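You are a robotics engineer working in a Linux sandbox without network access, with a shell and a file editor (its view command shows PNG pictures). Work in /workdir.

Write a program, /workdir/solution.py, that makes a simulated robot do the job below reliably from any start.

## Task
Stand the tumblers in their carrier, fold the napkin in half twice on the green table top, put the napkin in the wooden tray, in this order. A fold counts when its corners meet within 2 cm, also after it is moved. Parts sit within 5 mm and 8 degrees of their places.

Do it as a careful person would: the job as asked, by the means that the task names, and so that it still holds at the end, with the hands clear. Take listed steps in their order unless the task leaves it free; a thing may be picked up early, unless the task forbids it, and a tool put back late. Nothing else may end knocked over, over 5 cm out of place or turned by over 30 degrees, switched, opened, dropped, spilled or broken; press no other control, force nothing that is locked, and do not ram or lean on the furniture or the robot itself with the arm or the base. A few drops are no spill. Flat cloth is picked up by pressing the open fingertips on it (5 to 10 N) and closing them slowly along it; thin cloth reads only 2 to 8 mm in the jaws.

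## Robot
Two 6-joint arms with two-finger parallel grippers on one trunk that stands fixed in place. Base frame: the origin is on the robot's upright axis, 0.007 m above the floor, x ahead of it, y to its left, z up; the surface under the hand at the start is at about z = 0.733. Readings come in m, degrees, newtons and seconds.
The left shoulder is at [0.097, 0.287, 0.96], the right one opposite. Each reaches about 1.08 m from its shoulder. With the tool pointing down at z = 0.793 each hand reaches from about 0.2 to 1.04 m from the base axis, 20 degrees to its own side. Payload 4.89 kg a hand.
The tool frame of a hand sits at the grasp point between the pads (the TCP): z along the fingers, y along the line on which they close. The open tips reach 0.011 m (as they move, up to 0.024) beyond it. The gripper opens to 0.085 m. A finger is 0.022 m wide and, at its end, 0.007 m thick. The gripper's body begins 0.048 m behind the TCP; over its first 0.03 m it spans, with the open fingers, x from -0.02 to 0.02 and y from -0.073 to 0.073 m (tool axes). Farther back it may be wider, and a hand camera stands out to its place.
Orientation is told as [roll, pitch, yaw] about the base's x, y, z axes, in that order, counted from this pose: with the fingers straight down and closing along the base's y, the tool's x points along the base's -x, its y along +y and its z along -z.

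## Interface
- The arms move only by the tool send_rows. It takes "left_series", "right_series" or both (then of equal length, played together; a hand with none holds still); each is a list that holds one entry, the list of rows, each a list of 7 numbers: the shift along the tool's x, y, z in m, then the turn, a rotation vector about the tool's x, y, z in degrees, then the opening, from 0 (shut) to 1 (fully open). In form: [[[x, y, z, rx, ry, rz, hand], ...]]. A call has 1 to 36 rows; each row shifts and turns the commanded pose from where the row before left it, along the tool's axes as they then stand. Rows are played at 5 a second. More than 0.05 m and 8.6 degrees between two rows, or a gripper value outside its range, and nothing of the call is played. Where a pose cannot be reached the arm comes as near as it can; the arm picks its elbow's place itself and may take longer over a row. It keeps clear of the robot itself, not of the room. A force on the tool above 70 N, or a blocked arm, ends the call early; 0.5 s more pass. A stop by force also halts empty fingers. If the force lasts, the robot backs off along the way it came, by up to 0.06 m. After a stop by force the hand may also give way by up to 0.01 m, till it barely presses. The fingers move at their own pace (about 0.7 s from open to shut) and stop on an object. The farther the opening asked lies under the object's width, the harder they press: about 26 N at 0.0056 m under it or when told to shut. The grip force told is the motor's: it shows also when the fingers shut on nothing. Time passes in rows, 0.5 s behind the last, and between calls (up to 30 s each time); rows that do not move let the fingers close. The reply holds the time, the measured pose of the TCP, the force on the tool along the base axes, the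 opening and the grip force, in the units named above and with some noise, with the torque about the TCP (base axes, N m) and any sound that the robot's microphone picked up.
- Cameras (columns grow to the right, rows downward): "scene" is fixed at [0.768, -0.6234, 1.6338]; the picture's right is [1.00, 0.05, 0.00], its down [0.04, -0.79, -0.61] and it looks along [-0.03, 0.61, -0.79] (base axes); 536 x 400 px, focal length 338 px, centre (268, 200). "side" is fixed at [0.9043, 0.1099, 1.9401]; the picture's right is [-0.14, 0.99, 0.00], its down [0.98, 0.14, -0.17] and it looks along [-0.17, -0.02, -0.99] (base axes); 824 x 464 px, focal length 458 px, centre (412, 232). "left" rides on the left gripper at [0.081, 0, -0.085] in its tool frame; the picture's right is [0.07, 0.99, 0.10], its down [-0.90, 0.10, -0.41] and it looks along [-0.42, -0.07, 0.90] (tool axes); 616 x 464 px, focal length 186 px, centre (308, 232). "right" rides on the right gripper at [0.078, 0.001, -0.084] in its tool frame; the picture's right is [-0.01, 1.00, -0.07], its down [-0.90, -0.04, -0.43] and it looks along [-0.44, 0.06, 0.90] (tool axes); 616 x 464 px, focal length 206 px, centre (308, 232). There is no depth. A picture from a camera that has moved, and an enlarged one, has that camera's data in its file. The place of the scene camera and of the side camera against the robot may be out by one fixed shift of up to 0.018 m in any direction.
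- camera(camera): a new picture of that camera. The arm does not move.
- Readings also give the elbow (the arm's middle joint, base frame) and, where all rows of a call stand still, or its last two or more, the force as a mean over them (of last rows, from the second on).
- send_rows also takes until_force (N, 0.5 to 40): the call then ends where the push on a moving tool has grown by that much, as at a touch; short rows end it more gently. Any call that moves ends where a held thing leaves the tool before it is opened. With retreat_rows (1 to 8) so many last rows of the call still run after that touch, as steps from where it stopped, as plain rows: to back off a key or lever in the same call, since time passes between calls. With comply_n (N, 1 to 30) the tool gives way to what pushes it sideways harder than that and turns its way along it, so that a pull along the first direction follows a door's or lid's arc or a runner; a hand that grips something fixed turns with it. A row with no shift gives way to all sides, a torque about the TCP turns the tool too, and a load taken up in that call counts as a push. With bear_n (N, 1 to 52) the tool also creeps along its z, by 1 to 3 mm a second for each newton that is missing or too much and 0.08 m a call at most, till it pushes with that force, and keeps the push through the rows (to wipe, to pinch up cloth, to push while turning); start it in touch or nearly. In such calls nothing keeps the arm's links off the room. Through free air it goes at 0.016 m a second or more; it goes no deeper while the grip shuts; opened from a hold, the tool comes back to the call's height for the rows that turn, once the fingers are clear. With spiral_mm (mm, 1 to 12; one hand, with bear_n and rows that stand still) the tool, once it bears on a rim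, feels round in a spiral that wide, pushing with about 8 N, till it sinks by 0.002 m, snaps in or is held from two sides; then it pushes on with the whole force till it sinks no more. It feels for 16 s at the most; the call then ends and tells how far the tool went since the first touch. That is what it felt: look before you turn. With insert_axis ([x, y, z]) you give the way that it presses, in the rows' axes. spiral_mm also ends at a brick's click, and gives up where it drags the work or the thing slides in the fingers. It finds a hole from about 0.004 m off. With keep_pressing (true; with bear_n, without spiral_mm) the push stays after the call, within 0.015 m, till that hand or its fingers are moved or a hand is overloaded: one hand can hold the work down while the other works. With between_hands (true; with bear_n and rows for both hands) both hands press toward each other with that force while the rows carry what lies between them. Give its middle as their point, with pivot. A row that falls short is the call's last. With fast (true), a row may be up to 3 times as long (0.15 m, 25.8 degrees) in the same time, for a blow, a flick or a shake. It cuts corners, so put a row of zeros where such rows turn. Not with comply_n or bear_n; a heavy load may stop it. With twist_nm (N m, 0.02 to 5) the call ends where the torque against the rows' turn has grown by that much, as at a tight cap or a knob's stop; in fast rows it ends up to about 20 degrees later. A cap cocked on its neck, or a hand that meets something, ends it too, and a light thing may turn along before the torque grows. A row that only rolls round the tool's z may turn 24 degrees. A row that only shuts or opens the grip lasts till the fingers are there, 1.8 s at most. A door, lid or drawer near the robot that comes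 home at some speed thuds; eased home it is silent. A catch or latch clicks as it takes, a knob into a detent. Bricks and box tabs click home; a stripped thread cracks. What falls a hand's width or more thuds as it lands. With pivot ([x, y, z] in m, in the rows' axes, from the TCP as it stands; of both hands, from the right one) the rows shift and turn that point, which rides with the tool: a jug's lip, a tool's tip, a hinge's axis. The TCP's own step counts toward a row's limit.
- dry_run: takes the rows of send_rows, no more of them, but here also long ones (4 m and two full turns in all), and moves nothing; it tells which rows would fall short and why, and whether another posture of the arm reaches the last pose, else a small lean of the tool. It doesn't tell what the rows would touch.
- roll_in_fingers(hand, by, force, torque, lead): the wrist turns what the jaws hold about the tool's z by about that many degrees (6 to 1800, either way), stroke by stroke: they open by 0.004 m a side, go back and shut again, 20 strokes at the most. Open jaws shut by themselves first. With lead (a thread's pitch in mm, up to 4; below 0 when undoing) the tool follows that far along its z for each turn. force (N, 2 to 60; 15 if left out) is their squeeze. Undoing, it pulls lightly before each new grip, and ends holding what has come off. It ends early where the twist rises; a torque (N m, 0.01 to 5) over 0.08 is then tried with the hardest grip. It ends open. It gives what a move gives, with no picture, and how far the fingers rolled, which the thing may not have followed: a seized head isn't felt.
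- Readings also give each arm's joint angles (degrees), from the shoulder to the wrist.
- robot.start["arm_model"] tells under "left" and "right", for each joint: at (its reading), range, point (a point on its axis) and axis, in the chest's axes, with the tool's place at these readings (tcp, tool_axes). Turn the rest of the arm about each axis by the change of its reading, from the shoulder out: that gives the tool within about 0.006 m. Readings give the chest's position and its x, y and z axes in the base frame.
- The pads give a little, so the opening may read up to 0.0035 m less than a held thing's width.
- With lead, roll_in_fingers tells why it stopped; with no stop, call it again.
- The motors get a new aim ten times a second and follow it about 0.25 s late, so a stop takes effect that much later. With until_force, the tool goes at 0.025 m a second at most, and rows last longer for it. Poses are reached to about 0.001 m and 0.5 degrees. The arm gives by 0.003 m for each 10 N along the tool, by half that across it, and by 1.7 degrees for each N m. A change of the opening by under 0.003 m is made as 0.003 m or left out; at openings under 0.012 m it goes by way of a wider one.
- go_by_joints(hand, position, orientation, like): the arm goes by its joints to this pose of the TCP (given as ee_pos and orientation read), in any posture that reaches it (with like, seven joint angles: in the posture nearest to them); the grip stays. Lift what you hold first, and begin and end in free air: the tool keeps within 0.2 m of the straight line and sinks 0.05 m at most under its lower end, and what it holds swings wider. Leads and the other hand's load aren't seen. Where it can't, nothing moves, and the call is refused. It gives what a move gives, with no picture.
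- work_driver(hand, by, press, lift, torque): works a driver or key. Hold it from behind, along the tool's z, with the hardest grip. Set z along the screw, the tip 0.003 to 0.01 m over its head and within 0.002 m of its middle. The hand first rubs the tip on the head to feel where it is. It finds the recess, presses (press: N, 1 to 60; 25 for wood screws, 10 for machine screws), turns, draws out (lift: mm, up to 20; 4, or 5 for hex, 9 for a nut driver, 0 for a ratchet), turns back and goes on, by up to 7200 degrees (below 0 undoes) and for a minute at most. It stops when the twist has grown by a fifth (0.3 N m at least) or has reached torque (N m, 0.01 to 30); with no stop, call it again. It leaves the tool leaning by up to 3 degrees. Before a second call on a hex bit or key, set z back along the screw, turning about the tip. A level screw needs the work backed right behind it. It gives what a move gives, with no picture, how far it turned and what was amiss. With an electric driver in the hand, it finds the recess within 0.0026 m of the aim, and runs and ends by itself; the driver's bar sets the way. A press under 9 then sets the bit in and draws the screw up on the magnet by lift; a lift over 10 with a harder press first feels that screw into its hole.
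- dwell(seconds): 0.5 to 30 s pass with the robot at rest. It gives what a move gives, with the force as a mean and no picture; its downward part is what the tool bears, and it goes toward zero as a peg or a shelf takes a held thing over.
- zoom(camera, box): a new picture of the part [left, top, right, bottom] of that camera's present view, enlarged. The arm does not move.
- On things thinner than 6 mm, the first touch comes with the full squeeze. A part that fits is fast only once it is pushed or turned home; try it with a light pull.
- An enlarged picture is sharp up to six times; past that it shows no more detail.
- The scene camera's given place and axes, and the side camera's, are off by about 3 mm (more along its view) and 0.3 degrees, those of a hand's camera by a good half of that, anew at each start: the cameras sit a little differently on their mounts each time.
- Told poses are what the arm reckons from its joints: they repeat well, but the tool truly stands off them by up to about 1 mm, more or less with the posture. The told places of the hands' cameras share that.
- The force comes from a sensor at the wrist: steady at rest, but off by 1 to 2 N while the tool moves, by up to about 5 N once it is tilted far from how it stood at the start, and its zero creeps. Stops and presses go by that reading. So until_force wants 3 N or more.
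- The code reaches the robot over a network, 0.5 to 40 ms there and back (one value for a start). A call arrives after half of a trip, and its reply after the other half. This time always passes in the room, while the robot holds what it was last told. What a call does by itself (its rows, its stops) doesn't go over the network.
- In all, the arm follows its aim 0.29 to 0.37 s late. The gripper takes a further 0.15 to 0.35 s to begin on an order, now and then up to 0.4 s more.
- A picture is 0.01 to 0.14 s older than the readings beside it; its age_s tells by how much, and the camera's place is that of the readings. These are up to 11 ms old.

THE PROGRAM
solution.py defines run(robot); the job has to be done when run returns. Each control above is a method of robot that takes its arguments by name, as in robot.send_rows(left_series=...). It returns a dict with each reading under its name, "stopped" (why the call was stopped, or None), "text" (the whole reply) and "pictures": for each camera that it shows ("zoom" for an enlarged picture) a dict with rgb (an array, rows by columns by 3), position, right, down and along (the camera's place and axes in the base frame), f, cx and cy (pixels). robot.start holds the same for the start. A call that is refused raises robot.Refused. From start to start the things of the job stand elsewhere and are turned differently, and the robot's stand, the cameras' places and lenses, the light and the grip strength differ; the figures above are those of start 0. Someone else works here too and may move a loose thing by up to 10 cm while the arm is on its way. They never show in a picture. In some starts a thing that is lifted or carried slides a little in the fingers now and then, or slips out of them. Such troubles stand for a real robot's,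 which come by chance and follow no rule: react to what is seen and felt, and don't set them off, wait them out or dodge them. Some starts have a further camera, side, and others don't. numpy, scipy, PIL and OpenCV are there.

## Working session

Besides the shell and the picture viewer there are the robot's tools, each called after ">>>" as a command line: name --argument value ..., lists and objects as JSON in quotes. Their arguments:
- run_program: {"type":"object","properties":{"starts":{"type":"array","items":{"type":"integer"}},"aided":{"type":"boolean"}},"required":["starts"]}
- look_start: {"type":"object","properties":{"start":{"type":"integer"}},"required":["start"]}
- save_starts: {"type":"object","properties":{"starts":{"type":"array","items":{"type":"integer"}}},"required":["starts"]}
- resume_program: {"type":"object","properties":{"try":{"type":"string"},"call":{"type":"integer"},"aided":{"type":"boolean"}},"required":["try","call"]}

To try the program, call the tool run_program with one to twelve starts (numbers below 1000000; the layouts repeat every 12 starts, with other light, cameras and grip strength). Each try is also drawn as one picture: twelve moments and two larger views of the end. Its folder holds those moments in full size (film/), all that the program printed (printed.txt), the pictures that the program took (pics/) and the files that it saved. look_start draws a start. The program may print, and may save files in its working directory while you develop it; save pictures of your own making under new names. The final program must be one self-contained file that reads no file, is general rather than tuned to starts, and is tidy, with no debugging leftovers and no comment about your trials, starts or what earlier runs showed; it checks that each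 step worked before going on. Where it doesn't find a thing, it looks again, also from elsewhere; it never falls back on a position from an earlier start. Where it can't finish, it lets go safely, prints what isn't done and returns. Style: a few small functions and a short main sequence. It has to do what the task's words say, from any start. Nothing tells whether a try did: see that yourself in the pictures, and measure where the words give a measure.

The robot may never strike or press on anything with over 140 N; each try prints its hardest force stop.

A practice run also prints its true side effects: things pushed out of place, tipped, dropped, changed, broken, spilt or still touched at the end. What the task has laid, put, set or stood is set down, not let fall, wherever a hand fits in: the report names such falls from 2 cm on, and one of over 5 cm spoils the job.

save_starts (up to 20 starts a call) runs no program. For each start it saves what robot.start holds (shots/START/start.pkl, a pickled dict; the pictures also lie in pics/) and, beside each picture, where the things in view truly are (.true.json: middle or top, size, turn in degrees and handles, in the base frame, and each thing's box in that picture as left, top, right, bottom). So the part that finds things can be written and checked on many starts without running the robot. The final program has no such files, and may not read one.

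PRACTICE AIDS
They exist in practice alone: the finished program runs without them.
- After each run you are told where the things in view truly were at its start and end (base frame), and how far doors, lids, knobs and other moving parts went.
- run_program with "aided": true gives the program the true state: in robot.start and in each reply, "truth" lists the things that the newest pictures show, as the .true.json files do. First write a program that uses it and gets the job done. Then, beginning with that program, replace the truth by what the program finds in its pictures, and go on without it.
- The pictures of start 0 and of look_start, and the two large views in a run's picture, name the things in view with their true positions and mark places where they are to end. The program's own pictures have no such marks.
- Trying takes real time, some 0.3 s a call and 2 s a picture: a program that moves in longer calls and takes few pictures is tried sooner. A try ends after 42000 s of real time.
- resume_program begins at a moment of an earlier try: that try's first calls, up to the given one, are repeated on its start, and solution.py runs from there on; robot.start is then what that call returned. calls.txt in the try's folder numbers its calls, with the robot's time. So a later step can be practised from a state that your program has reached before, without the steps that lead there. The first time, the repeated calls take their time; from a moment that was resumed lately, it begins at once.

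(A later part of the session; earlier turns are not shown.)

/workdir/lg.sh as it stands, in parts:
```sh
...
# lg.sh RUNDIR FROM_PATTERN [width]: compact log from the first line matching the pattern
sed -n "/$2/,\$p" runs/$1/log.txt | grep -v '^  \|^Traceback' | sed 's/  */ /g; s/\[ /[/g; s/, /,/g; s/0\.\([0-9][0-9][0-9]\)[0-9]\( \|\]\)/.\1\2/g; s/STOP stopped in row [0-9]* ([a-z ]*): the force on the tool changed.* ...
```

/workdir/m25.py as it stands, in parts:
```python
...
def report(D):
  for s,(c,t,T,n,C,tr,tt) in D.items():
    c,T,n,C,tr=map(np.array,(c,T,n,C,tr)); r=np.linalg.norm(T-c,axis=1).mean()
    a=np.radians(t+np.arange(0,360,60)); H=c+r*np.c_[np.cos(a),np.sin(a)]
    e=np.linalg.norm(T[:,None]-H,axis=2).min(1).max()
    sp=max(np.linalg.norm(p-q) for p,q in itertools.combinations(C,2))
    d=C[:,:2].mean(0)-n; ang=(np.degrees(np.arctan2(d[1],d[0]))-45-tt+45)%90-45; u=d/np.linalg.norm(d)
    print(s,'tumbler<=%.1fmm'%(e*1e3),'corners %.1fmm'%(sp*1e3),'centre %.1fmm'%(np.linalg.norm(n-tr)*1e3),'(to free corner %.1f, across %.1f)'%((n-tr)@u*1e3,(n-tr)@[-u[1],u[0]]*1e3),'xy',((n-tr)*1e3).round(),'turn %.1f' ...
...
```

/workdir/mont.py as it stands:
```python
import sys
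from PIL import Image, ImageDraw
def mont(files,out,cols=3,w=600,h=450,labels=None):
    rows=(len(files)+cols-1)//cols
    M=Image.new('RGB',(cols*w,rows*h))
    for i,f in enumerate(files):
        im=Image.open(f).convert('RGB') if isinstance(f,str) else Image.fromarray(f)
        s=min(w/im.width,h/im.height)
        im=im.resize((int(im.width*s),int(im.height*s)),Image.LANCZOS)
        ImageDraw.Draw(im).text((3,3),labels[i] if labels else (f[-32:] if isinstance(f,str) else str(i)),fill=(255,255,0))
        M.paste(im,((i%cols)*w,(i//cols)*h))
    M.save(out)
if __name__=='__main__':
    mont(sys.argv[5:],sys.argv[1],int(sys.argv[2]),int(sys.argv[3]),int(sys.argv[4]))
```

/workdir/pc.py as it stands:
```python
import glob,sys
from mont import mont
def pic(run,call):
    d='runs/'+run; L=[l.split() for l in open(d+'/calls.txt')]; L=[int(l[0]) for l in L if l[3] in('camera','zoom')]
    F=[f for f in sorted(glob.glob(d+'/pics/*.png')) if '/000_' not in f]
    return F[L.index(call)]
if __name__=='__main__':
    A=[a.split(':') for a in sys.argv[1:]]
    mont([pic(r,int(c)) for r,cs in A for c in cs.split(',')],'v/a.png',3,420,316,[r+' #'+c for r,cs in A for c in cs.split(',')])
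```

>>> run_program --starts '[319,320,321,322,323,324,325,326,327,328,329,330]'

```text
start 319: the program ran to its end; ended at 379 s after 244 calls; force stops 0; side effects: none; picture: runs/039_start319/film.png
truly, at the start (base frame, m): tumbler carrier middle [0.942, 0.331, 0.792], turned 148.0 degrees; steel tea tumbler middle [0.672, 0.128, 0.768], turned -131.0 degrees; steel tea tumbler middle [0.719, 0.492, 0.768], turned 36.0 degrees; steel tea tumbler middle [0.669, 0.22, 0.768], turned -150.0 degrees; steel tea tumbler middle [0.791, 0.148, 0.768], turned -135.0 degrees; steel tea tumbler middle [0.737, 0.361, 0.768], turned 99.0 degrees; steel tea tumbler middle [0.926, 0.158, 0.768], turned 81.0 degrees; napkin middle [0.855, -0.132, 0.732], its own corners [[0.686, 0.052, 0.732], [0.668, -0.299, 0.732], [1.025, -0.317, 0.732], [1.042, 0.036, 0.732]], 99% lying open; green table top top [0.953, -0.121, 0.731], turned -93.0 degrees; tea tray top [0.878, -0.514, 0.736], turned -53.0 degrees
truly, at the end (base frame, m): tumbler carrier middle [0.942, 0.331, 0.792], turned 148.0 degrees; steel tea tumbler middle [0.884, 0.369, 0.772], turned -47.0 degrees; steel tea tumbler middle [0.944, 0.399, 0.772], turned 1.0 degrees; steel tea tumbler middle [0.88, 0.3, 0.772], turned -132.0 degrees; steel tea tumbler middle [0.937, 0.265, 0.772], turned -92.0 degrees; steel tea tumbler middle [1.0, 0.364, 0.772], turned -21.0 degrees; steel tea tumbler middle [0.997, 0.296, 0.772], turned 117.0 degrees; napkin middle [0.881, -0.513, 0.739], its own corners [[0.866, -0.626, 0.739], [0.866, -0.631, 0.738], [0.865, -0.632, 0.737], [0.862, -0.625, 0.741]], 27% lying open; green table top top [0.953, -0.121, 0.731], turned -93.0 degrees; tea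 tray top [0.878, -0.514, 0.736], turned -53.0 degrees

start 320: the program ran to its end; ended at 416 s after 276 calls; force stops 0; side effects: none; picture: runs/039_start320/film.png
truly, at the start (base frame, m): tumbler carrier middle [0.942, 0.376, 0.793], turned 86.0 degrees; steel tea tumbler middle [0.691, 0.307, 0.77], turned -13.0 degrees; steel tea tumbler middle [0.774, 0.495, 0.77], turned -135.0 degrees; steel tea tumbler middle [0.652, 0.426, 0.77], turned 81.0 degrees; steel tea tumbler middle [0.77, 0.232, 0.77], turned -125.0 degrees; steel tea tumbler middle [0.777, 0.334, 0.77], turned 173.0 degrees; steel tea tumbler middle [0.783, 0.413, 0.77], turned -83.0 degrees; napkin middle [0.883, 0.004, 0.737], its own corners [[0.692, 0.165, 0.737], [0.719, -0.186, 0.737], [1.075, -0.158, 0.737], [1.047, 0.193, 0.737]], 100% lying open; green table top top [1.003, 0.014, 0.736], turned -86.0 degrees; tea tray top [0.904, -0.365, 0.741], turned -116.0 degrees; wooden tray middle [0.904, -0.365, 0.747], turned -116.0 degrees
truly, at the end (base frame, m): tumbler carrier middle [0.946, 0.386, 0.793], turned 82.0 degrees; steel tea tumbler middle [0.895, 0.425, 0.774], turned -13.0 degrees; steel tea tumbler middle [0.953, 0.447, 0.774], turned 178.0 degrees; steel tea tumbler middle [0.888, 0.361, 0.774], turned 35.0 degrees; steel tea tumbler middle [0.937, 0.324, 0.774], turned -95.0 degrees; steel tea tumbler middle [0.996, 0.347, 0.774], turned -63.0 degrees; steel tea tumbler middle [1.004, 0.409, 0.774], turned -132.0 degrees; napkin middle [0.904, -0.365, 0.745], its own corners [[0.938, -0.471, 0.748], [0.945, -0.473, 0.747], [0.944, -0.476, 0.742], [0.934, -0.472, 0.75]], 26% lying open; green table top top [1.003, 0.014, 0.736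], turned -86.0 degrees; tea tray top [0.904, -0.365, 0.741], turned -116.0 degrees
Looking again, because stopped in row 17 (left hand): the held thing left the tool; the commanded pose is now the measured one.

start 321: the program ran to its end; ended at 400 s after 258 calls; force stops 0; side effects: none; picture: runs/039_start321/film.png
truly, at the start (base frame, m): tumbler carrier middle [0.967, 0.445, 0.803], turned -25.0 degrees; steel tea tumbler middle [0.643, 0.311, 0.781], turned 165.0 degrees; steel tea tumbler middle [0.606, 0.411, 0.781], turned 111.0 degrees; steel tea tumbler middle [0.602, 0.532, 0.781], turned -131.0 degrees; steel tea tumbler middle [0.785, 0.324, 0.781], turned -82.0 degrees; steel tea tumbler middle [0.666, 0.569, 0.781], turned -8.0 degrees; steel tea tumbler middle [0.778, 0.464, 0.781], turned -12.0 degrees; napkin middle [0.815, 0.099, 0.749], its own corners [[0.639, 0.258, 0.747], [0.666, -0.094, 0.747], [0.797, -0.003, 0.747], [0.995, 0.277, 0.76]], 82% lying open; green table top top [0.95, 0.106, 0.746], turned -86.0 degrees; tea tray top [0.809, -0.239, 0.751], turned -85.0 degrees; wooden tray middle [0.809, -0.239, 0.757], turned -85.0 degrees
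truly, at the end (base frame, m): tumbler carrier middle [0.967, 0.445, 0.803], turned -25.0 degrees; steel tea tumbler middle [0.972, 0.384, 0.784], turned -159.0 degrees; steel tea tumbler middle [0.914, 0.409, 0.784], turned 123.0 degrees; steel tea tumbler middle [0.91, 0.473, 0.784], turned -44.0 degrees; steel tea tumbler middle [1.019, 0.482, 0.784], turned -58.0 degrees; steel tea tumbler middle [0.963, 0.507, 0.784], turned -44.0 degrees; steel tea tumbler middle [1.024, 0.417, 0.784], turned -14.0 degrees; napkin middle [0.81, -0.239, 0.754], its own corners [[0.903, -0.311, 0.753], [0.9, -0.315, 0.753], [0.898, -0.314, 0.752], [0.9, -0.314, 0.756]], 25% lying open; green table top top [0.95, 0.106, 0.746], turned -86.0 degrees; tea tray top [0.809, -0.239, 0.751], turned -85.0 degrees; wooden tray middle [0.809, -0.239, 0.757], turned -85.0 degrees
Looking again, because stopped in row 8 (left hand): the held thing left the tool; the commanded pose is now the measured one.

start 322: the program ran to its end; ended at 356 s after 234 calls; force stops 0; side effects: none; picture: runs/039_start322/film.png
truly, at the start (base frame, m): tumbler carrier middle [0.922, 0.419, 0.803], turned 23.0 degrees; steel tea tumbler middle [0.868, 0.616, 0.78], turned -176.0 degrees; steel tea tumbler middle [0.675, 0.301, 0.78], turned 136.0 degrees; steel tea tumbler middle [0.681, 0.52, 0.78], turned -131.0 degrees; steel tea tumbler middle [0.764, 0.302, 0.78], turned -71.0 degrees; steel tea tumbler middle [0.758, 0.436, 0.78], turned -102.0 degrees; steel tea tumbler middle [0.692, 0.375, 0.78], turned 75.0 degrees; napkin middle [0.874, 0.071, 0.747], its own corners [[0.686, 0.236, 0.746], [0.706, -0.116, 0.746], [1.063, -0.095, 0.746], [1.042, 0.257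, 0.746]], 99% lying open; green table top top [0.971, 0.083, 0.746], turned -89.0 degrees; tea tray top [0.877, -0.323, 0.751], turned -117.0 degrees
truly, at the end (base frame, m): tumbler carrier middle [0.922, 0.419, 0.803], turned 24.0 degrees; steel tea tumbler middle [0.979, 0.445, 0.784], turned -176.0 degrees; steel tea tumbler middle [0.863, 0.392, 0.784], turned 87.0 degrees; steel tea tumbler middle [0.87, 0.458, 0.784], turned -130.0 degrees; steel tea tumbler middle [0.929, 0.482, 0.784], turned -124.0 degrees; steel tea tumbler middle [0.972, 0.381, 0.784], turned 18.0 degrees; steel tea tumbler middle [0.915, 0.357, 0.784], turned 89.0 degrees; napkin middle [0.874, -0.323, 0.754], its own corners [[0.906, -0.432, 0.753], [0.917, -0.435, 0.752], [0.915, -0.437, 0.751], [0.903, -0.431, 0.755]], 26% lying open; green table top top [0.971, 0.083, 0.746], turned -89.0 degrees; tea tray top [0.877, -0.323, 0.751], turned -117.0 degrees

start 323: the program ran to its end; ended at 379 s after 263 calls; force stops 0; side effects: none; picture: runs/039_start323/film.png
truly, at the start (base frame, m): tumbler carrier middle [0.898, 0.373, 0.797], turned 117.0 degrees; steel tea tumbler middle [0.604, 0.285, 0.774], turned -103.0 degrees; steel tea tumbler middle [0.612, 0.395, 0.774], turned -90.0 degrees; steel tea tumbler middle [0.599, 0.562, 0.774], turned -41.0 degrees; steel tea tumbler middle [0.708, 0.284, 0.774], turned -93.0 degrees; steel tea tumbler middle [0.752, 0.415, 0.774], turned -116.0 degrees; steel tea tumbler middle [0.75, 0.54, 0.774], turned -15.0 degrees; napkin middle [0.806, 0.069, 0.738], its own corners [[0.608, 0.222, 0.738], [0.65, -0.128, 0.738], [1.005, -0.085, 0.738], [0.962, 0.265, 0.738]], 100% lying open; green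 table top top [0.925, 0.084, 0.737], turned -83.0 degrees; tea tray top [0.854, -0.327, 0.742], turned -100.0 degrees
truly, at the end (base frame, m): tumbler carrier middle [0.898, 0.373, 0.797], turned 117.0 degrees; steel tea tumbler middle [0.863, 0.316, 0.778], turned -103.0 degrees; steel tea tumbler middle [0.867, 0.432, 0.778], turned -108.0 degrees; steel tea tumbler middle [0.83, 0.377, 0.778], turned 17.0 degrees; steel tea tumbler middle [0.929, 0.314, 0.778], turned -34.0 degrees; steel tea tumbler middle [0.967, 0.369, 0.778], turned -117.0 degrees; steel tea tumbler middle [0.934, 0.428, 0.778], turned -94.0 degrees; napkin middle [0.857, -0.328, 0.744], its own corners [[0.92, -0.42, 0.745], [0.923, -0.422, 0.744], [0.92, -0.421, 0.743], [0.916, -0.422, 0.746]], 26% lying open; green table top top [0.925, 0.084, 0.737], turned -83.0 degrees; tea tray top [0.854, -0.327, 0.742], turned -100.0 degrees; wooden tray middle [0.854, -0.327, 0.748], turned -100.0 degrees
Looking again, because the tumbler is no longer where it was.

start 324: the program ran to its end; ended at 386 s after 254 calls; force stops 0; side effects: none; picture: runs/039_start324/film.png
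truly, at the start (base frame, m): tumbler carrier middle [0.947, 0.45, 0.79], turned -45.0 degrees; steel tea tumbler middle [0.661, 0.309, 0.767], turned -81.0 degrees; steel tea tumbler middle [0.639, 0.391, 0.767], turned -85.0 degrees; steel tea tumbler middle [0.693, 0.631, 0.767], turned -56.0 degrees; steel tea tumbler middle [0.759, 0.311, 0.767], turned -90.0 degrees; steel tea tumbler middle [0.645, 0.514, 0.767], turned -174.0 degrees; steel tea tumbler middle [0.777, 0.533, 0.767], turned -83.0 degrees; napkin middle [0.823, 0.071, 0.734], its own corners [[0.645, 0.248, 0.733], [0.644, -0.104, 0.733], [1.001, -0.105, 0.733], [1.002, 0.247, 0.733]], 100% lying open; green table top top [0.938, 0.091, 0.733], turned -90.0 degrees; tea tray top [0.808, -0.297, 0.738], turned -103.0 degrees; wooden tray middle [0.808, -0.297, 0.744], turned -103.0 degrees
truly, at the end (base frame, m): tumbler carrier middle [0.947, 0.45, 0.79], turned -45.0 degrees; steel tea tumbler middle [0.93, 0.389, 0.771], turned -39.0 degrees; steel tea tumbler middle [0.885, 0.433, 0.771], turned -140.0 degrees; steel tea tumbler middle [0.963, 0.51, 0.771], turned -104.0 degrees; steel tea tumbler middle [0.991, 0.405, 0.771], turned -47.0 degrees; steel tea tumbler middle [0.903, 0.496, 0.771], turned -175.0 degrees; steel tea tumbler middle [1.009, 0.466, 0.771], turned -101.0 degrees; napkin middle [0.81, -0.297, 0.74], its own corners [[0.864, -0.4, 0.74], [0.873, -0.395, 0.74], [0.87, -0.401, 0.738], [0.868, -0.398, 0.741]], 26% lying open; green table top top [0.938, 0.091, 0.733], turned -90.0 degrees; tea tray top [0.808, -0.297, 0.738], turned -103.0 degrees; wooden tray middle [0.808, -0.297, 0.744], turned -103.0 degrees

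start 325: the program ran to its end; ended at 364 s after 233 calls; force stops 0; side effects: none; picture: runs/039_start325/film.png
truly, at the start (base frame, m): tumbler carrier middle [0.914, 0.455, 0.805], turned -90.0 degrees; steel tea tumbler middle [0.657, 0.364, 0.783], turned -159.0 degrees; steel tea tumbler middle [0.599, 0.458, 0.783], turned 98.0 degrees; steel tea tumbler middle [0.778, 0.408, 0.783], turned 81.0 degrees; steel tea tumbler middle [0.811, 0.652, 0.783], turned 14.0 degrees; steel tea tumbler middle [0.664, 0.607, 0.783], turned -93.0 degrees; steel tea tumbler middle [0.691, 0.534, 0.783], turned -154.0 degrees; napkin middle [0.855, 0.113, 0.749], its own corners [[0.662, 0.272, 0.749], [0.693, -0.079, 0.749], [1.049, -0.047, 0.749], [1.017, 0.304, 0.749]], 100% lying open; green table top top [0.961, 0.136, 0.748], turned -84.0 degrees; tea tray top [0.843, -0.249, 0.753], turned -88.0 degrees; wooden tray middle [0.843, -0.249, 0.759], turned -88.0 degrees
truly, at the end (base frame, m): tumbler carrier middle [0.914, 0.455, 0.805], turned -90.0 degrees; steel tea tumbler middle [0.913, 0.392, 0.787], turned -123.0 degrees; steel tea tumbler middle [0.858, 0.424, 0.787], turned -173.0 degrees; steel tea tumbler middle [0.968, 0.489, 0.787], turned -38.0 degrees; steel tea tumbler middle [0.968, 0.425, 0.787], turned 125.0 degrees; steel tea tumbler middle [0.857, 0.487, 0.787], turned -96.0 degrees; steel tea tumbler middle [0.912, 0.519, 0.787], turned -173.0 degrees; napkin middle [0.845, -0.249, 0.755], its own corners [[0.764, -0.333, 0.755], [0.767, -0.338, 0.755], [0.763, -0.337, 0.754], [0.766, -0.333, 0.757]], 26% lying open; green table top top [0.961, 0.136, 0.748], turned -84.0 degrees; tea tray top [0.843, -0.249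, 0.753], turned -88.0 degrees

start 326: the program ran to its end; ended at 369 s after 243 calls; force stops 0; side effects: none; picture: runs/039_start326/film.png
truly, at the start (base frame, m): tumbler carrier middle [0.897, 0.402, 0.806], turned 96.0 degrees; steel tea tumbler middle [0.632, 0.297, 0.782], turned 51.0 degrees; steel tea tumbler middle [0.633, 0.41, 0.782], turned -87.0 degrees; steel tea tumbler middle [0.596, 0.617, 0.782], turned -85.0 degrees; steel tea tumbler middle [0.712, 0.308, 0.782], turned 178.0 degrees; steel tea tumbler middle [0.717, 0.457, 0.782], turned -83.0 degrees; steel tea tumbler middle [0.707, 0.574, 0.782], turned 101.0 degrees; napkin middle [0.817, 0.068, 0.747], its own corners [[0.623, 0.226, 0.747], [0.655, -0.125, 0.747], [1.011, -0.092, 0.747], [0.978, 0.26, 0.747]], 100% lying open; green table top top [0.944, 0.088, 0.746], turned -85.0 degrees; tea tray top [0.897, -0.291, 0.751], turned -57.0 degrees
truly, at the end (base frame, m): tumbler carrier middle [0.897, 0.402, 0.806], turned 96.0 degrees; steel tea tumbler middle [0.902, 0.336, 0.786], turned 93.0 degrees; steel tea tumbler middle [0.842, 0.363, 0.786], turned -87.0 degrees; steel tea tumbler middle [0.837, 0.431, 0.786], turned -1.0 degrees; steel tea tumbler middle [0.951, 0.441, 0.786], turned 77.0 degrees; steel tea tumbler middle [0.957, 0.374, 0.786], turned 31.0 degrees; steel tea tumbler middle [0.89, 0.47, 0.786], turned 59.0 degrees; napkin middle [0.896, -0.291, 0.754], its own corners [[0.872, -0.403, 0.754], [0.873, -0.408, 0.753], [0.872, -0.409, 0.751], [0.868, -0.4, 0.756]], 26% lying open; green table top top [0.944, 0.088, 0.746], turned -85.0 degrees; tea tray top [0.897, -0.291, 0.751], turned -57.0 degrees

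start 327: the program ran to its end; ended at 383 s after 253 calls; force stops 0; side effects: none; picture: runs/039_start327/film.png
truly, at the start (base frame, m): tumbler carrier middle [0.892, 0.333, 0.792], turned -178.0 degrees; steel tea tumbler middle [0.654, 0.296, 0.77], turned 33.0 degrees; steel tea tumbler middle [0.694, 0.414, 0.77], turned -177.0 degrees; steel tea tumbler middle [0.617, 0.432, 0.77], turned -35.0 degrees; steel tea tumbler middle [0.721, 0.251, 0.77], turned -113.0 degrees; steel tea tumbler middle [0.736, 0.344, 0.77], turned -83.0 degrees; steel tea tumbler middle [0.818, 0.57, 0.77], turned 51.0 degrees; napkin middle [0.802, 0.025, 0.739], its own corners [[0.624, 0.186, 0.736], [0.647, -0.171, 0.739], [0.9, 0.051, 0.738], [0.981, 0.191, 0.736]], 83% lying open; green table top top [0.925, 0.015, 0.736], turned -89.0 degrees; tea tray top [0.859, -0.317, 0.741], turned -82.0 degrees; wooden tray middle [0.859, -0.317, 0.747], turned -82.0 degrees
truly, at the end (base frame, m): tumbler carrier middle [0.893, 0.333, 0.792], turned -178.0 degrees; steel tea tumbler middle [0.862, 0.28, 0.774], turned 45.0 degrees; steel tea tumbler middle [0.923, 0.388, 0.774], turned 110.0 degrees; steel tea tumbler middle [0.861, 0.388, 0.774], turned -47.0 degrees; steel tea tumbler middle [0.925, 0.282, 0.774], turned -41.0 degrees; steel tea tumbler middle [0.954, 0.336, 0.774], turned -35.0 degrees; steel tea tumbler middle [0.831, 0.333, 0.774], turned 50.0 degrees; napkin middle [0.859, -0.316, 0.744], its own corners [[0.789, -0.408, 0.743], [0.787, -0.412, 0.742], [0.789, -0.412, 0.741], [0.786, -0.405, 0.747]], 26% lying open; green table top top [0.925, 0.015, 0.736], turned -89.0 degrees; tea tray top [0.859, -0.317, 0.741],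 turned -82.0 degrees; wooden tray middle [0.859, -0.317, 0.747], turned -82.0 degrees
Looking again, because the tumbler is no longer where it was.

start 328: the program ran to its end; ended at 362 s after 244 calls; force stops 0; side effects: none; picture: runs/039_start328/film.png
truly, at the start (base frame, m): tumbler carrier middle [0.889, 0.51, 0.793], turned -154.0 degrees; steel tea tumbler middle [0.633, 0.362, 0.771], turned 144.0 degrees; steel tea tumbler middle [0.612, 0.457, 0.771], turned -107.0 degrees; steel tea tumbler middle [0.6, 0.536, 0.771], turned -78.0 degrees; steel tea tumbler middle [0.736, 0.363, 0.771], turned -72.0 degrees; steel tea tumbler middle [0.691, 0.477, 0.771], turned 61.0 degrees; steel tea tumbler middle [0.727, 0.593, 0.771], turned -2.0 degrees; napkin middle [0.88, 0.134, 0.737], its own corners [[0.688, 0.294, 0.737], [0.717, -0.057, 0.737], [1.073, -0.026, 0.737], [1.043, 0.325, 0.737]], 100% lying open; green table top top [0.941, 0.15, 0.736], turned -86.0 degrees; tea tray top [0.815, -0.229, 0.741], turned -120.0 degrees; wooden tray middle [0.815, -0.229, 0.746], turned -120.0 degrees
truly, at the end (base frame, m): tumbler carrier middle [0.888, 0.509, 0.793], turned -154.0 degrees; steel tea tumbler middle [0.882, 0.445, 0.775], turned 179.0 degrees; steel tea tumbler middle [0.832, 0.482, 0.775], turned -154.0 degrees; steel tea tumbler middle [0.836, 0.546, 0.775], turned -47.0 degrees; steel tea tumbler middle [0.939, 0.474, 0.775], turned -133.0 degrees; steel tea tumbler middle [0.894, 0.572, 0.775], turned 12.0 degrees; steel tea tumbler middle [0.945, 0.538, 0.775], turned -117.0 degrees; napkin middle [0.817, -0.229, 0.745], its own corners [[0.85, -0.341, 0.745], [0.85, -0.342, 0.743], [0.848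, -0.343, 0.741], [0.845, -0.343, 0.748]], 26% lying open; green table top top [0.941, 0.15, 0.736], turned -86.0 degrees; tea tray top [0.815, -0.229, 0.741], turned -120.0 degrees; wooden tray middle [0.815, -0.229, 0.746], turned -120.0 degrees

start 329: the program ran to its end; ended at 425 s after 275 calls; force stops 0; side effects: none; picture: runs/039_start329/film.png
truly, at the start (base frame, m): tumbler carrier middle [0.938, 0.169, 0.794], turned -67.0 degrees; steel tea tumbler middle [0.669, 0.13, 0.772], turned 163.0 degrees; steel tea tumbler middle [0.693, 0.472, 0.772], turned 13.0 degrees; steel tea tumbler middle [0.697, 0.291, 0.772], turned -92.0 degrees; steel tea tumbler middle [0.91, 0.381, 0.772], turned -127.0 degrees; steel tea tumbler middle [0.766, 0.174, 0.772], turned -95.0 degrees; steel tea tumbler middle [0.814, 0.369, 0.772], turned -83.0 degrees; napkin middle [0.791, -0.124, 0.741], its own corners [[0.645, 0.073, 0.739], [0.604, -0.278, 0.739], [0.959, -0.311, 0.746], [0.845, 0.016, 0.742]], 86% lying open; green table top top [0.921, -0.137, 0.738], turned -97.0 degrees; tea tray top [0.837, -0.527, 0.743], turned -74.0 degrees
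truly, at the end (base frame, m): tumbler carrier middle [0.938, 0.167, 0.794], turned -68.0 degrees; steel tea tumbler middle [0.961, 0.111, 0.776], turned -144.0 degrees; steel tea tumbler middle [0.876, 0.177, 0.776], turned 80.0 degrees; steel tea tumbler middle [0.899, 0.119, 0.776], turned -73.0 degrees; steel tea tumbler middle [0.977, 0.214, 0.776], turned -157.0 degrees; steel tea tumbler middle [1.001, 0.158, 0.776], turned -125.0 degrees; steel tea tumbler middle [0.916, 0.225, 0.776], turned -95.0 degrees; napkin middle [0.838, -0.527, 0.746], its own corners [[0.783, -0.632, 0.746], [0.783, -0.632, 0.745], [0.782, -0.631, 0.744], [0.781, -0.626, 0.747]], 26% lying open; green table top top [0.921, -0.137, 0.738], turned -97.0 degrees; tea tray top [0.837, -0.527, 0.743], turned -74.0 degrees; wooden tray middle [0.837, -0.527, 0.749], turned -74.0 degrees
Looking again, because the tumbler slipped from the fingers.

start 330: the program ran to its end; ended at 390 s after 253 calls; force stops 0; side effects: none; picture: runs/039_start330/film.png
truly, at the start (base frame, m): tumbler carrier middle [0.96, 0.389, 0.8], turned -152.0 degrees; steel tea tumbler middle [0.759, 0.203, 0.775], turned -69.0 degrees; steel tea tumbler middle [0.623, 0.185, 0.775], turned -136.0 degrees; steel tea tumbler middle [0.599, 0.406, 0.775], turned 142.0 degrees; steel tea tumbler middle [0.609, 0.304, 0.775], turned -80.0 degrees; steel tea tumbler middle [0.741, 0.301, 0.775], turned -28.0 degrees; steel tea tumbler middle [0.707, 0.477, 0.775], turned -39.0 degrees; napkin middle [0.836, -0.034, 0.737], its own corners [[0.642, 0.124, 0.737], [0.674, -0.226, 0.737], [1.03, -0.194, 0.737], [0.997, 0.157, 0.737]], 99% lying open; green table top top [0.935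, -0.022, 0.736], turned -87.0 degrees; tea tray top [0.842, -0.39, 0.741], turned -90.0 degrees; wooden tray middle [0.842, -0.39, 0.747], turned -90.0 degrees
truly, at the end (base frame, m): tumbler carrier middle [0.96, 0.389, 0.8], turned -152.0 degrees; steel tea tumbler middle [0.962, 0.459, 0.779], turned -112.0 degrees; steel tea tumbler middle [0.898, 0.355, 0.779], turned 177.0 degrees; steel tea tumbler middle [0.899, 0.426, 0.779], turned 143.0 degrees; steel tea tumbler middle [0.957, 0.318, 0.779], turned -46.0 degrees; steel tea tumbler middle [1.022, 0.35, 0.779], turned 93.0 degrees; steel tea tumbler middle [1.024, 0.42, 0.779], turned -47.0 degrees; napkin middle [0.843, -0.391, 0.743], its own corners [[0.923, -0.473, 0.743], [0.925, -0.474, 0.742], [0.926, -0.473, 0.741], [0.919, -0.475, 0.746]], 26% lying open; green table top top [0.935, -0.022, 0.736], turned -87.0 degrees; tea tray top [0.842, -0.39, 0.741], turned -90.0 degrees; wooden tray middle [0.842, -0.39, 0.747], turned -90.0 degrees
```

```bash
cd /workdir && cat > m39.py <<'EOF'
from m25 import report
D={
319:([0.942,0.331],148,[[0.884,0.369],[0.944,0.399],[0.88,0.3],[0.937,0.265],[1.0,0.364],[0.997,0.296]],[0.881,-0.513],[[0.866,-0.626,0.739],[0.866,-0.631,0.738],[0.865,-0.632,0.737],[0.862,-0.625,0.741]],[0.878,-0.514],-53),
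320:([0.946,0.386],82,[[0.895,0.425],[0.953,0.447],[0.888,0.361],[0.937,0.324],[0.996,0.347],[1.004,0.409]],[0.904,-0.365],[[0.938,-0.471,0.748],[0.945,-0.473,0.747],[0.944,-0.476,0.742],[0.934,-0.472,0.75]],[0.904,-0.365],-116),
321:([0.967,0.445],-25,[[0.972,0.384],[0.914,0.409],[0.91,0.473],[1.019,0.482],[0.963,0.507],[1.024,0.417]],[0.81,-0.239],[[0.903,-0.311,0.753],[0.9,-0.315,0.753],[0.898,-0.314,0.752],[0.9,-0.314,0.756]],[0.809,-0.239],-85),
322:([0.922,0.419],24,[[0.979,0.445],[0.863,0.392],[0.87,0.458],[0.929,0.482],[0.972,0.381],[0.915,0.357]],[0.874,-0.323],[[0.906,-0.432,0.753],[0.917,-0.435,0.752],[0.915,-0.437,0.751],[0.903,-0.431,0.755]],[0.877,-0.323],-117),
323:([0.898,0.373],117,[[0.863,0.316],[0.867,0.432],[0.83,0.377],[0.929,0.314],[0.967,0.369],[0.934,0.428]],[0.857,-0.328],[[0.92,-0.42,0.745],[0.923,-0.422,0.744],[0.92,-0.421,0.743],[0.916,-0.422,0.746]],[0.854,-0.327],-100),
324:([0.947,0.45],-45,[[0.93,0.389],[0.885,0.433],[0.963,0.51],[0.991,0.405],[0.903,0.496],[1.009,0.466]],[0.81,-0.297],[[0.864,-0.4,0.74],[0.873,-0.395,0.74],[0.87,-0.401,0.738],[0.868,-0.398,0.741]],[0.808,-0.297],-103),
325:([0.914,0.455],-90,[[0.913,0.392],[0.858,0.424],[0.968,0.489],[0.968,0.425],[0.857,0.487],[0.912,0.519]],[0.845,-0.249],[[0.764,-0.333,0.755],[0.767,-0.338,0.755],[0.763,-0.337,0.754],[0.766,-0.333,0.757]],[0.843,-0.249],-88),
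326:([0.897,0.402],96,[[0.902,0.336],[0.842,0.363],[0.837,0.431],[0.951,0.441],[0.957,0.374],[0.89,0.47]],[0.896,-0.291],[[0.872,-0.403,0.754],[0.873,-0.408,0.753],[0.872,-0.409,0.751],[0.868,-0.4,0.756]],[0.897,-0.291],-57),
327:([0.893,0.333],-178,[[0.862,0.28],[0.923,0.388],[0.861,0.388],[0.925,0.282],[0.954,0.336],[0.831,0.333]],[0.859,-0.316],[[0.789,-0.408,0.743],[0.787,-0.412,0.742],[0.789,-0.412,0.741],[0.786,-0.405,0.747]],[0.859,-0.317],-82),
328:([0.888,0.509],-154,[[0.882,0.445],[0.832,0.482],[0.836,0.546],[0.939,0.474],[0.894,0.572],[0.945,0.538]],[0.817,-0.229],[[0.85,-0.341,0.745],[0.85,-0.342,0.743],[0.848,-0.343,0.741],[0.845,-0.343,0.748]],[0.815,-0.229],-120),
329:([0.938,0.167],-68,[[0.961,0.111],[0.876,0.177],[0.899,0.119],[0.977,0.214],[1.001,0.158],[0.916,0.225]],[0.838,-0.527],[[0.783,-0.632,0.746],[0.783,-0.632,0.745],[0.782,-0.631,0.744],[0.781,-0.626,0.747]],[0.837,-0.527],-74),
330:([0.96,0.389],-152,[[0.962,0.459],[0.898,0.355],[0.899,0.426],[0.957,0.318],[1.022,0.35],[1.024,0.42]],[0.843,-0.391],[[0.923,-0.473,0.743],[0.925,-0.474,0.742],[0.926,-0.473,0.741],[0.919,-0.475,0.746]],[0.842,-0.39],-90),
}
report(D)
EOF
python3 m39.py; cat runs/03[89]*/printed.txt | sed 's/row [0-9]*/row N/' | sort | uniq -c; cmp solution.py solution_038.py && cmp solution.py runs/039_start330/solution.py && echo same; python3 pc.py 038_start314:51,53,59,79,89,97
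```

```text
319 tumbler<=3.0mm corners 8.6mm centre 3.2mm (to free corner -1.4, across 2.8) xy [3. 1.] turn -0.0
320 tumbler<=2.2mm corners 13.4mm centre 0.0mm (to free corner 0.0, across 0.0) xy [0. 0.] turn -0.4
321 tumbler<=1.9mm corners 5.9mm centre 1.0mm (to free corner 0.8, across 0.6) xy [1. 0.] turn 0.5
322 tumbler<=1.8mm corners 14.9mm centre 3.0mm (to free corner -0.9, across -2.9) xy [-3.  0.] turn 0.1
323 tumbler<=2.0mm corners 7.3mm centre 3.2mm (to free corner 2.5, across 1.9) xy [ 3. -1.] turn -1.1
324 tumbler<=1.4mm corners 10.3mm centre 2.0mm (to free corner 1.0, across 1.7) xy [2. 0.] turn -1.9
325 tumbler<=2.4mm corners 5.8mm centre 2.0mm (to free corner -1.4, across 1.5) xy [2. 0.] turn 0.2
326 tumbler<=2.1mm corners 11.0mm centre 1.0mm (to free corner 0.2, across -1.0) xy [-1.  0.] turn -0.2
327 tumbler<=2.7mm corners 9.7mm centre 1.0mm (to free corner -0.8, across -0.6) xy [0. 1.] turn -0.4
328 tumbler<=1.8mm corners 7.6mm centre 2.0mm (to free corner 0.5, across 1.9) xy [2. 0.] turn 0.4
329 tumbler<=2.0mm corners 6.6mm centre 1.0mm (to free corner -0.5, across 0.9) xy [1. 0.] turn 0.6
330 tumbler<=2.7mm corners 8.8mm centre 1.4mm (to free corner 1.4, across 0.0) xy [ 1. -1.] turn -0.9
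      2 Looking again, because stopped in row N (left hand): the held thing left the tool; the commanded pose is now the measured one.
      1 Looking again, because the tumbler did not go into its hole.
      4 Looking again, because the tumbler is no longer where it was.
      1 Looking again, because the tumbler slipped from the fingers.
same
```

View /workdir/runs/039_start320/film.png

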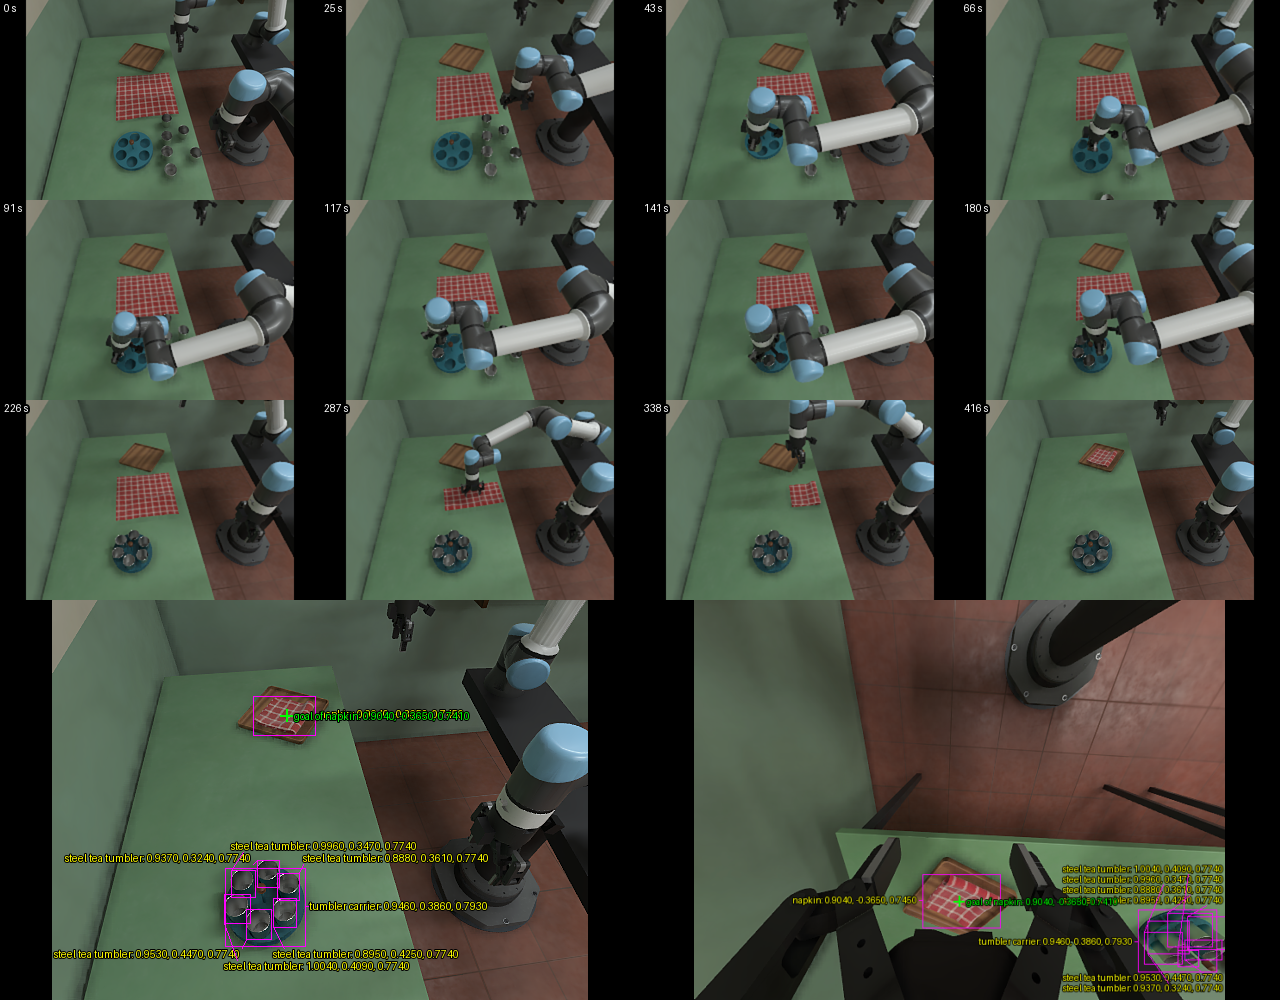

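View /workdir/v/a.png

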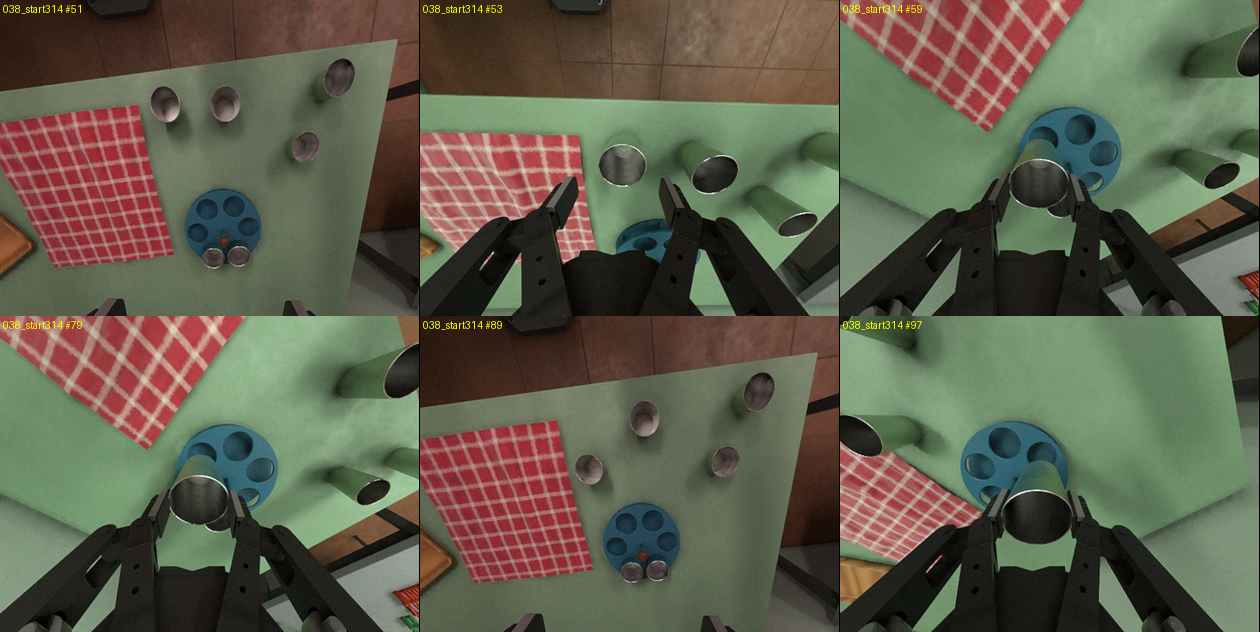

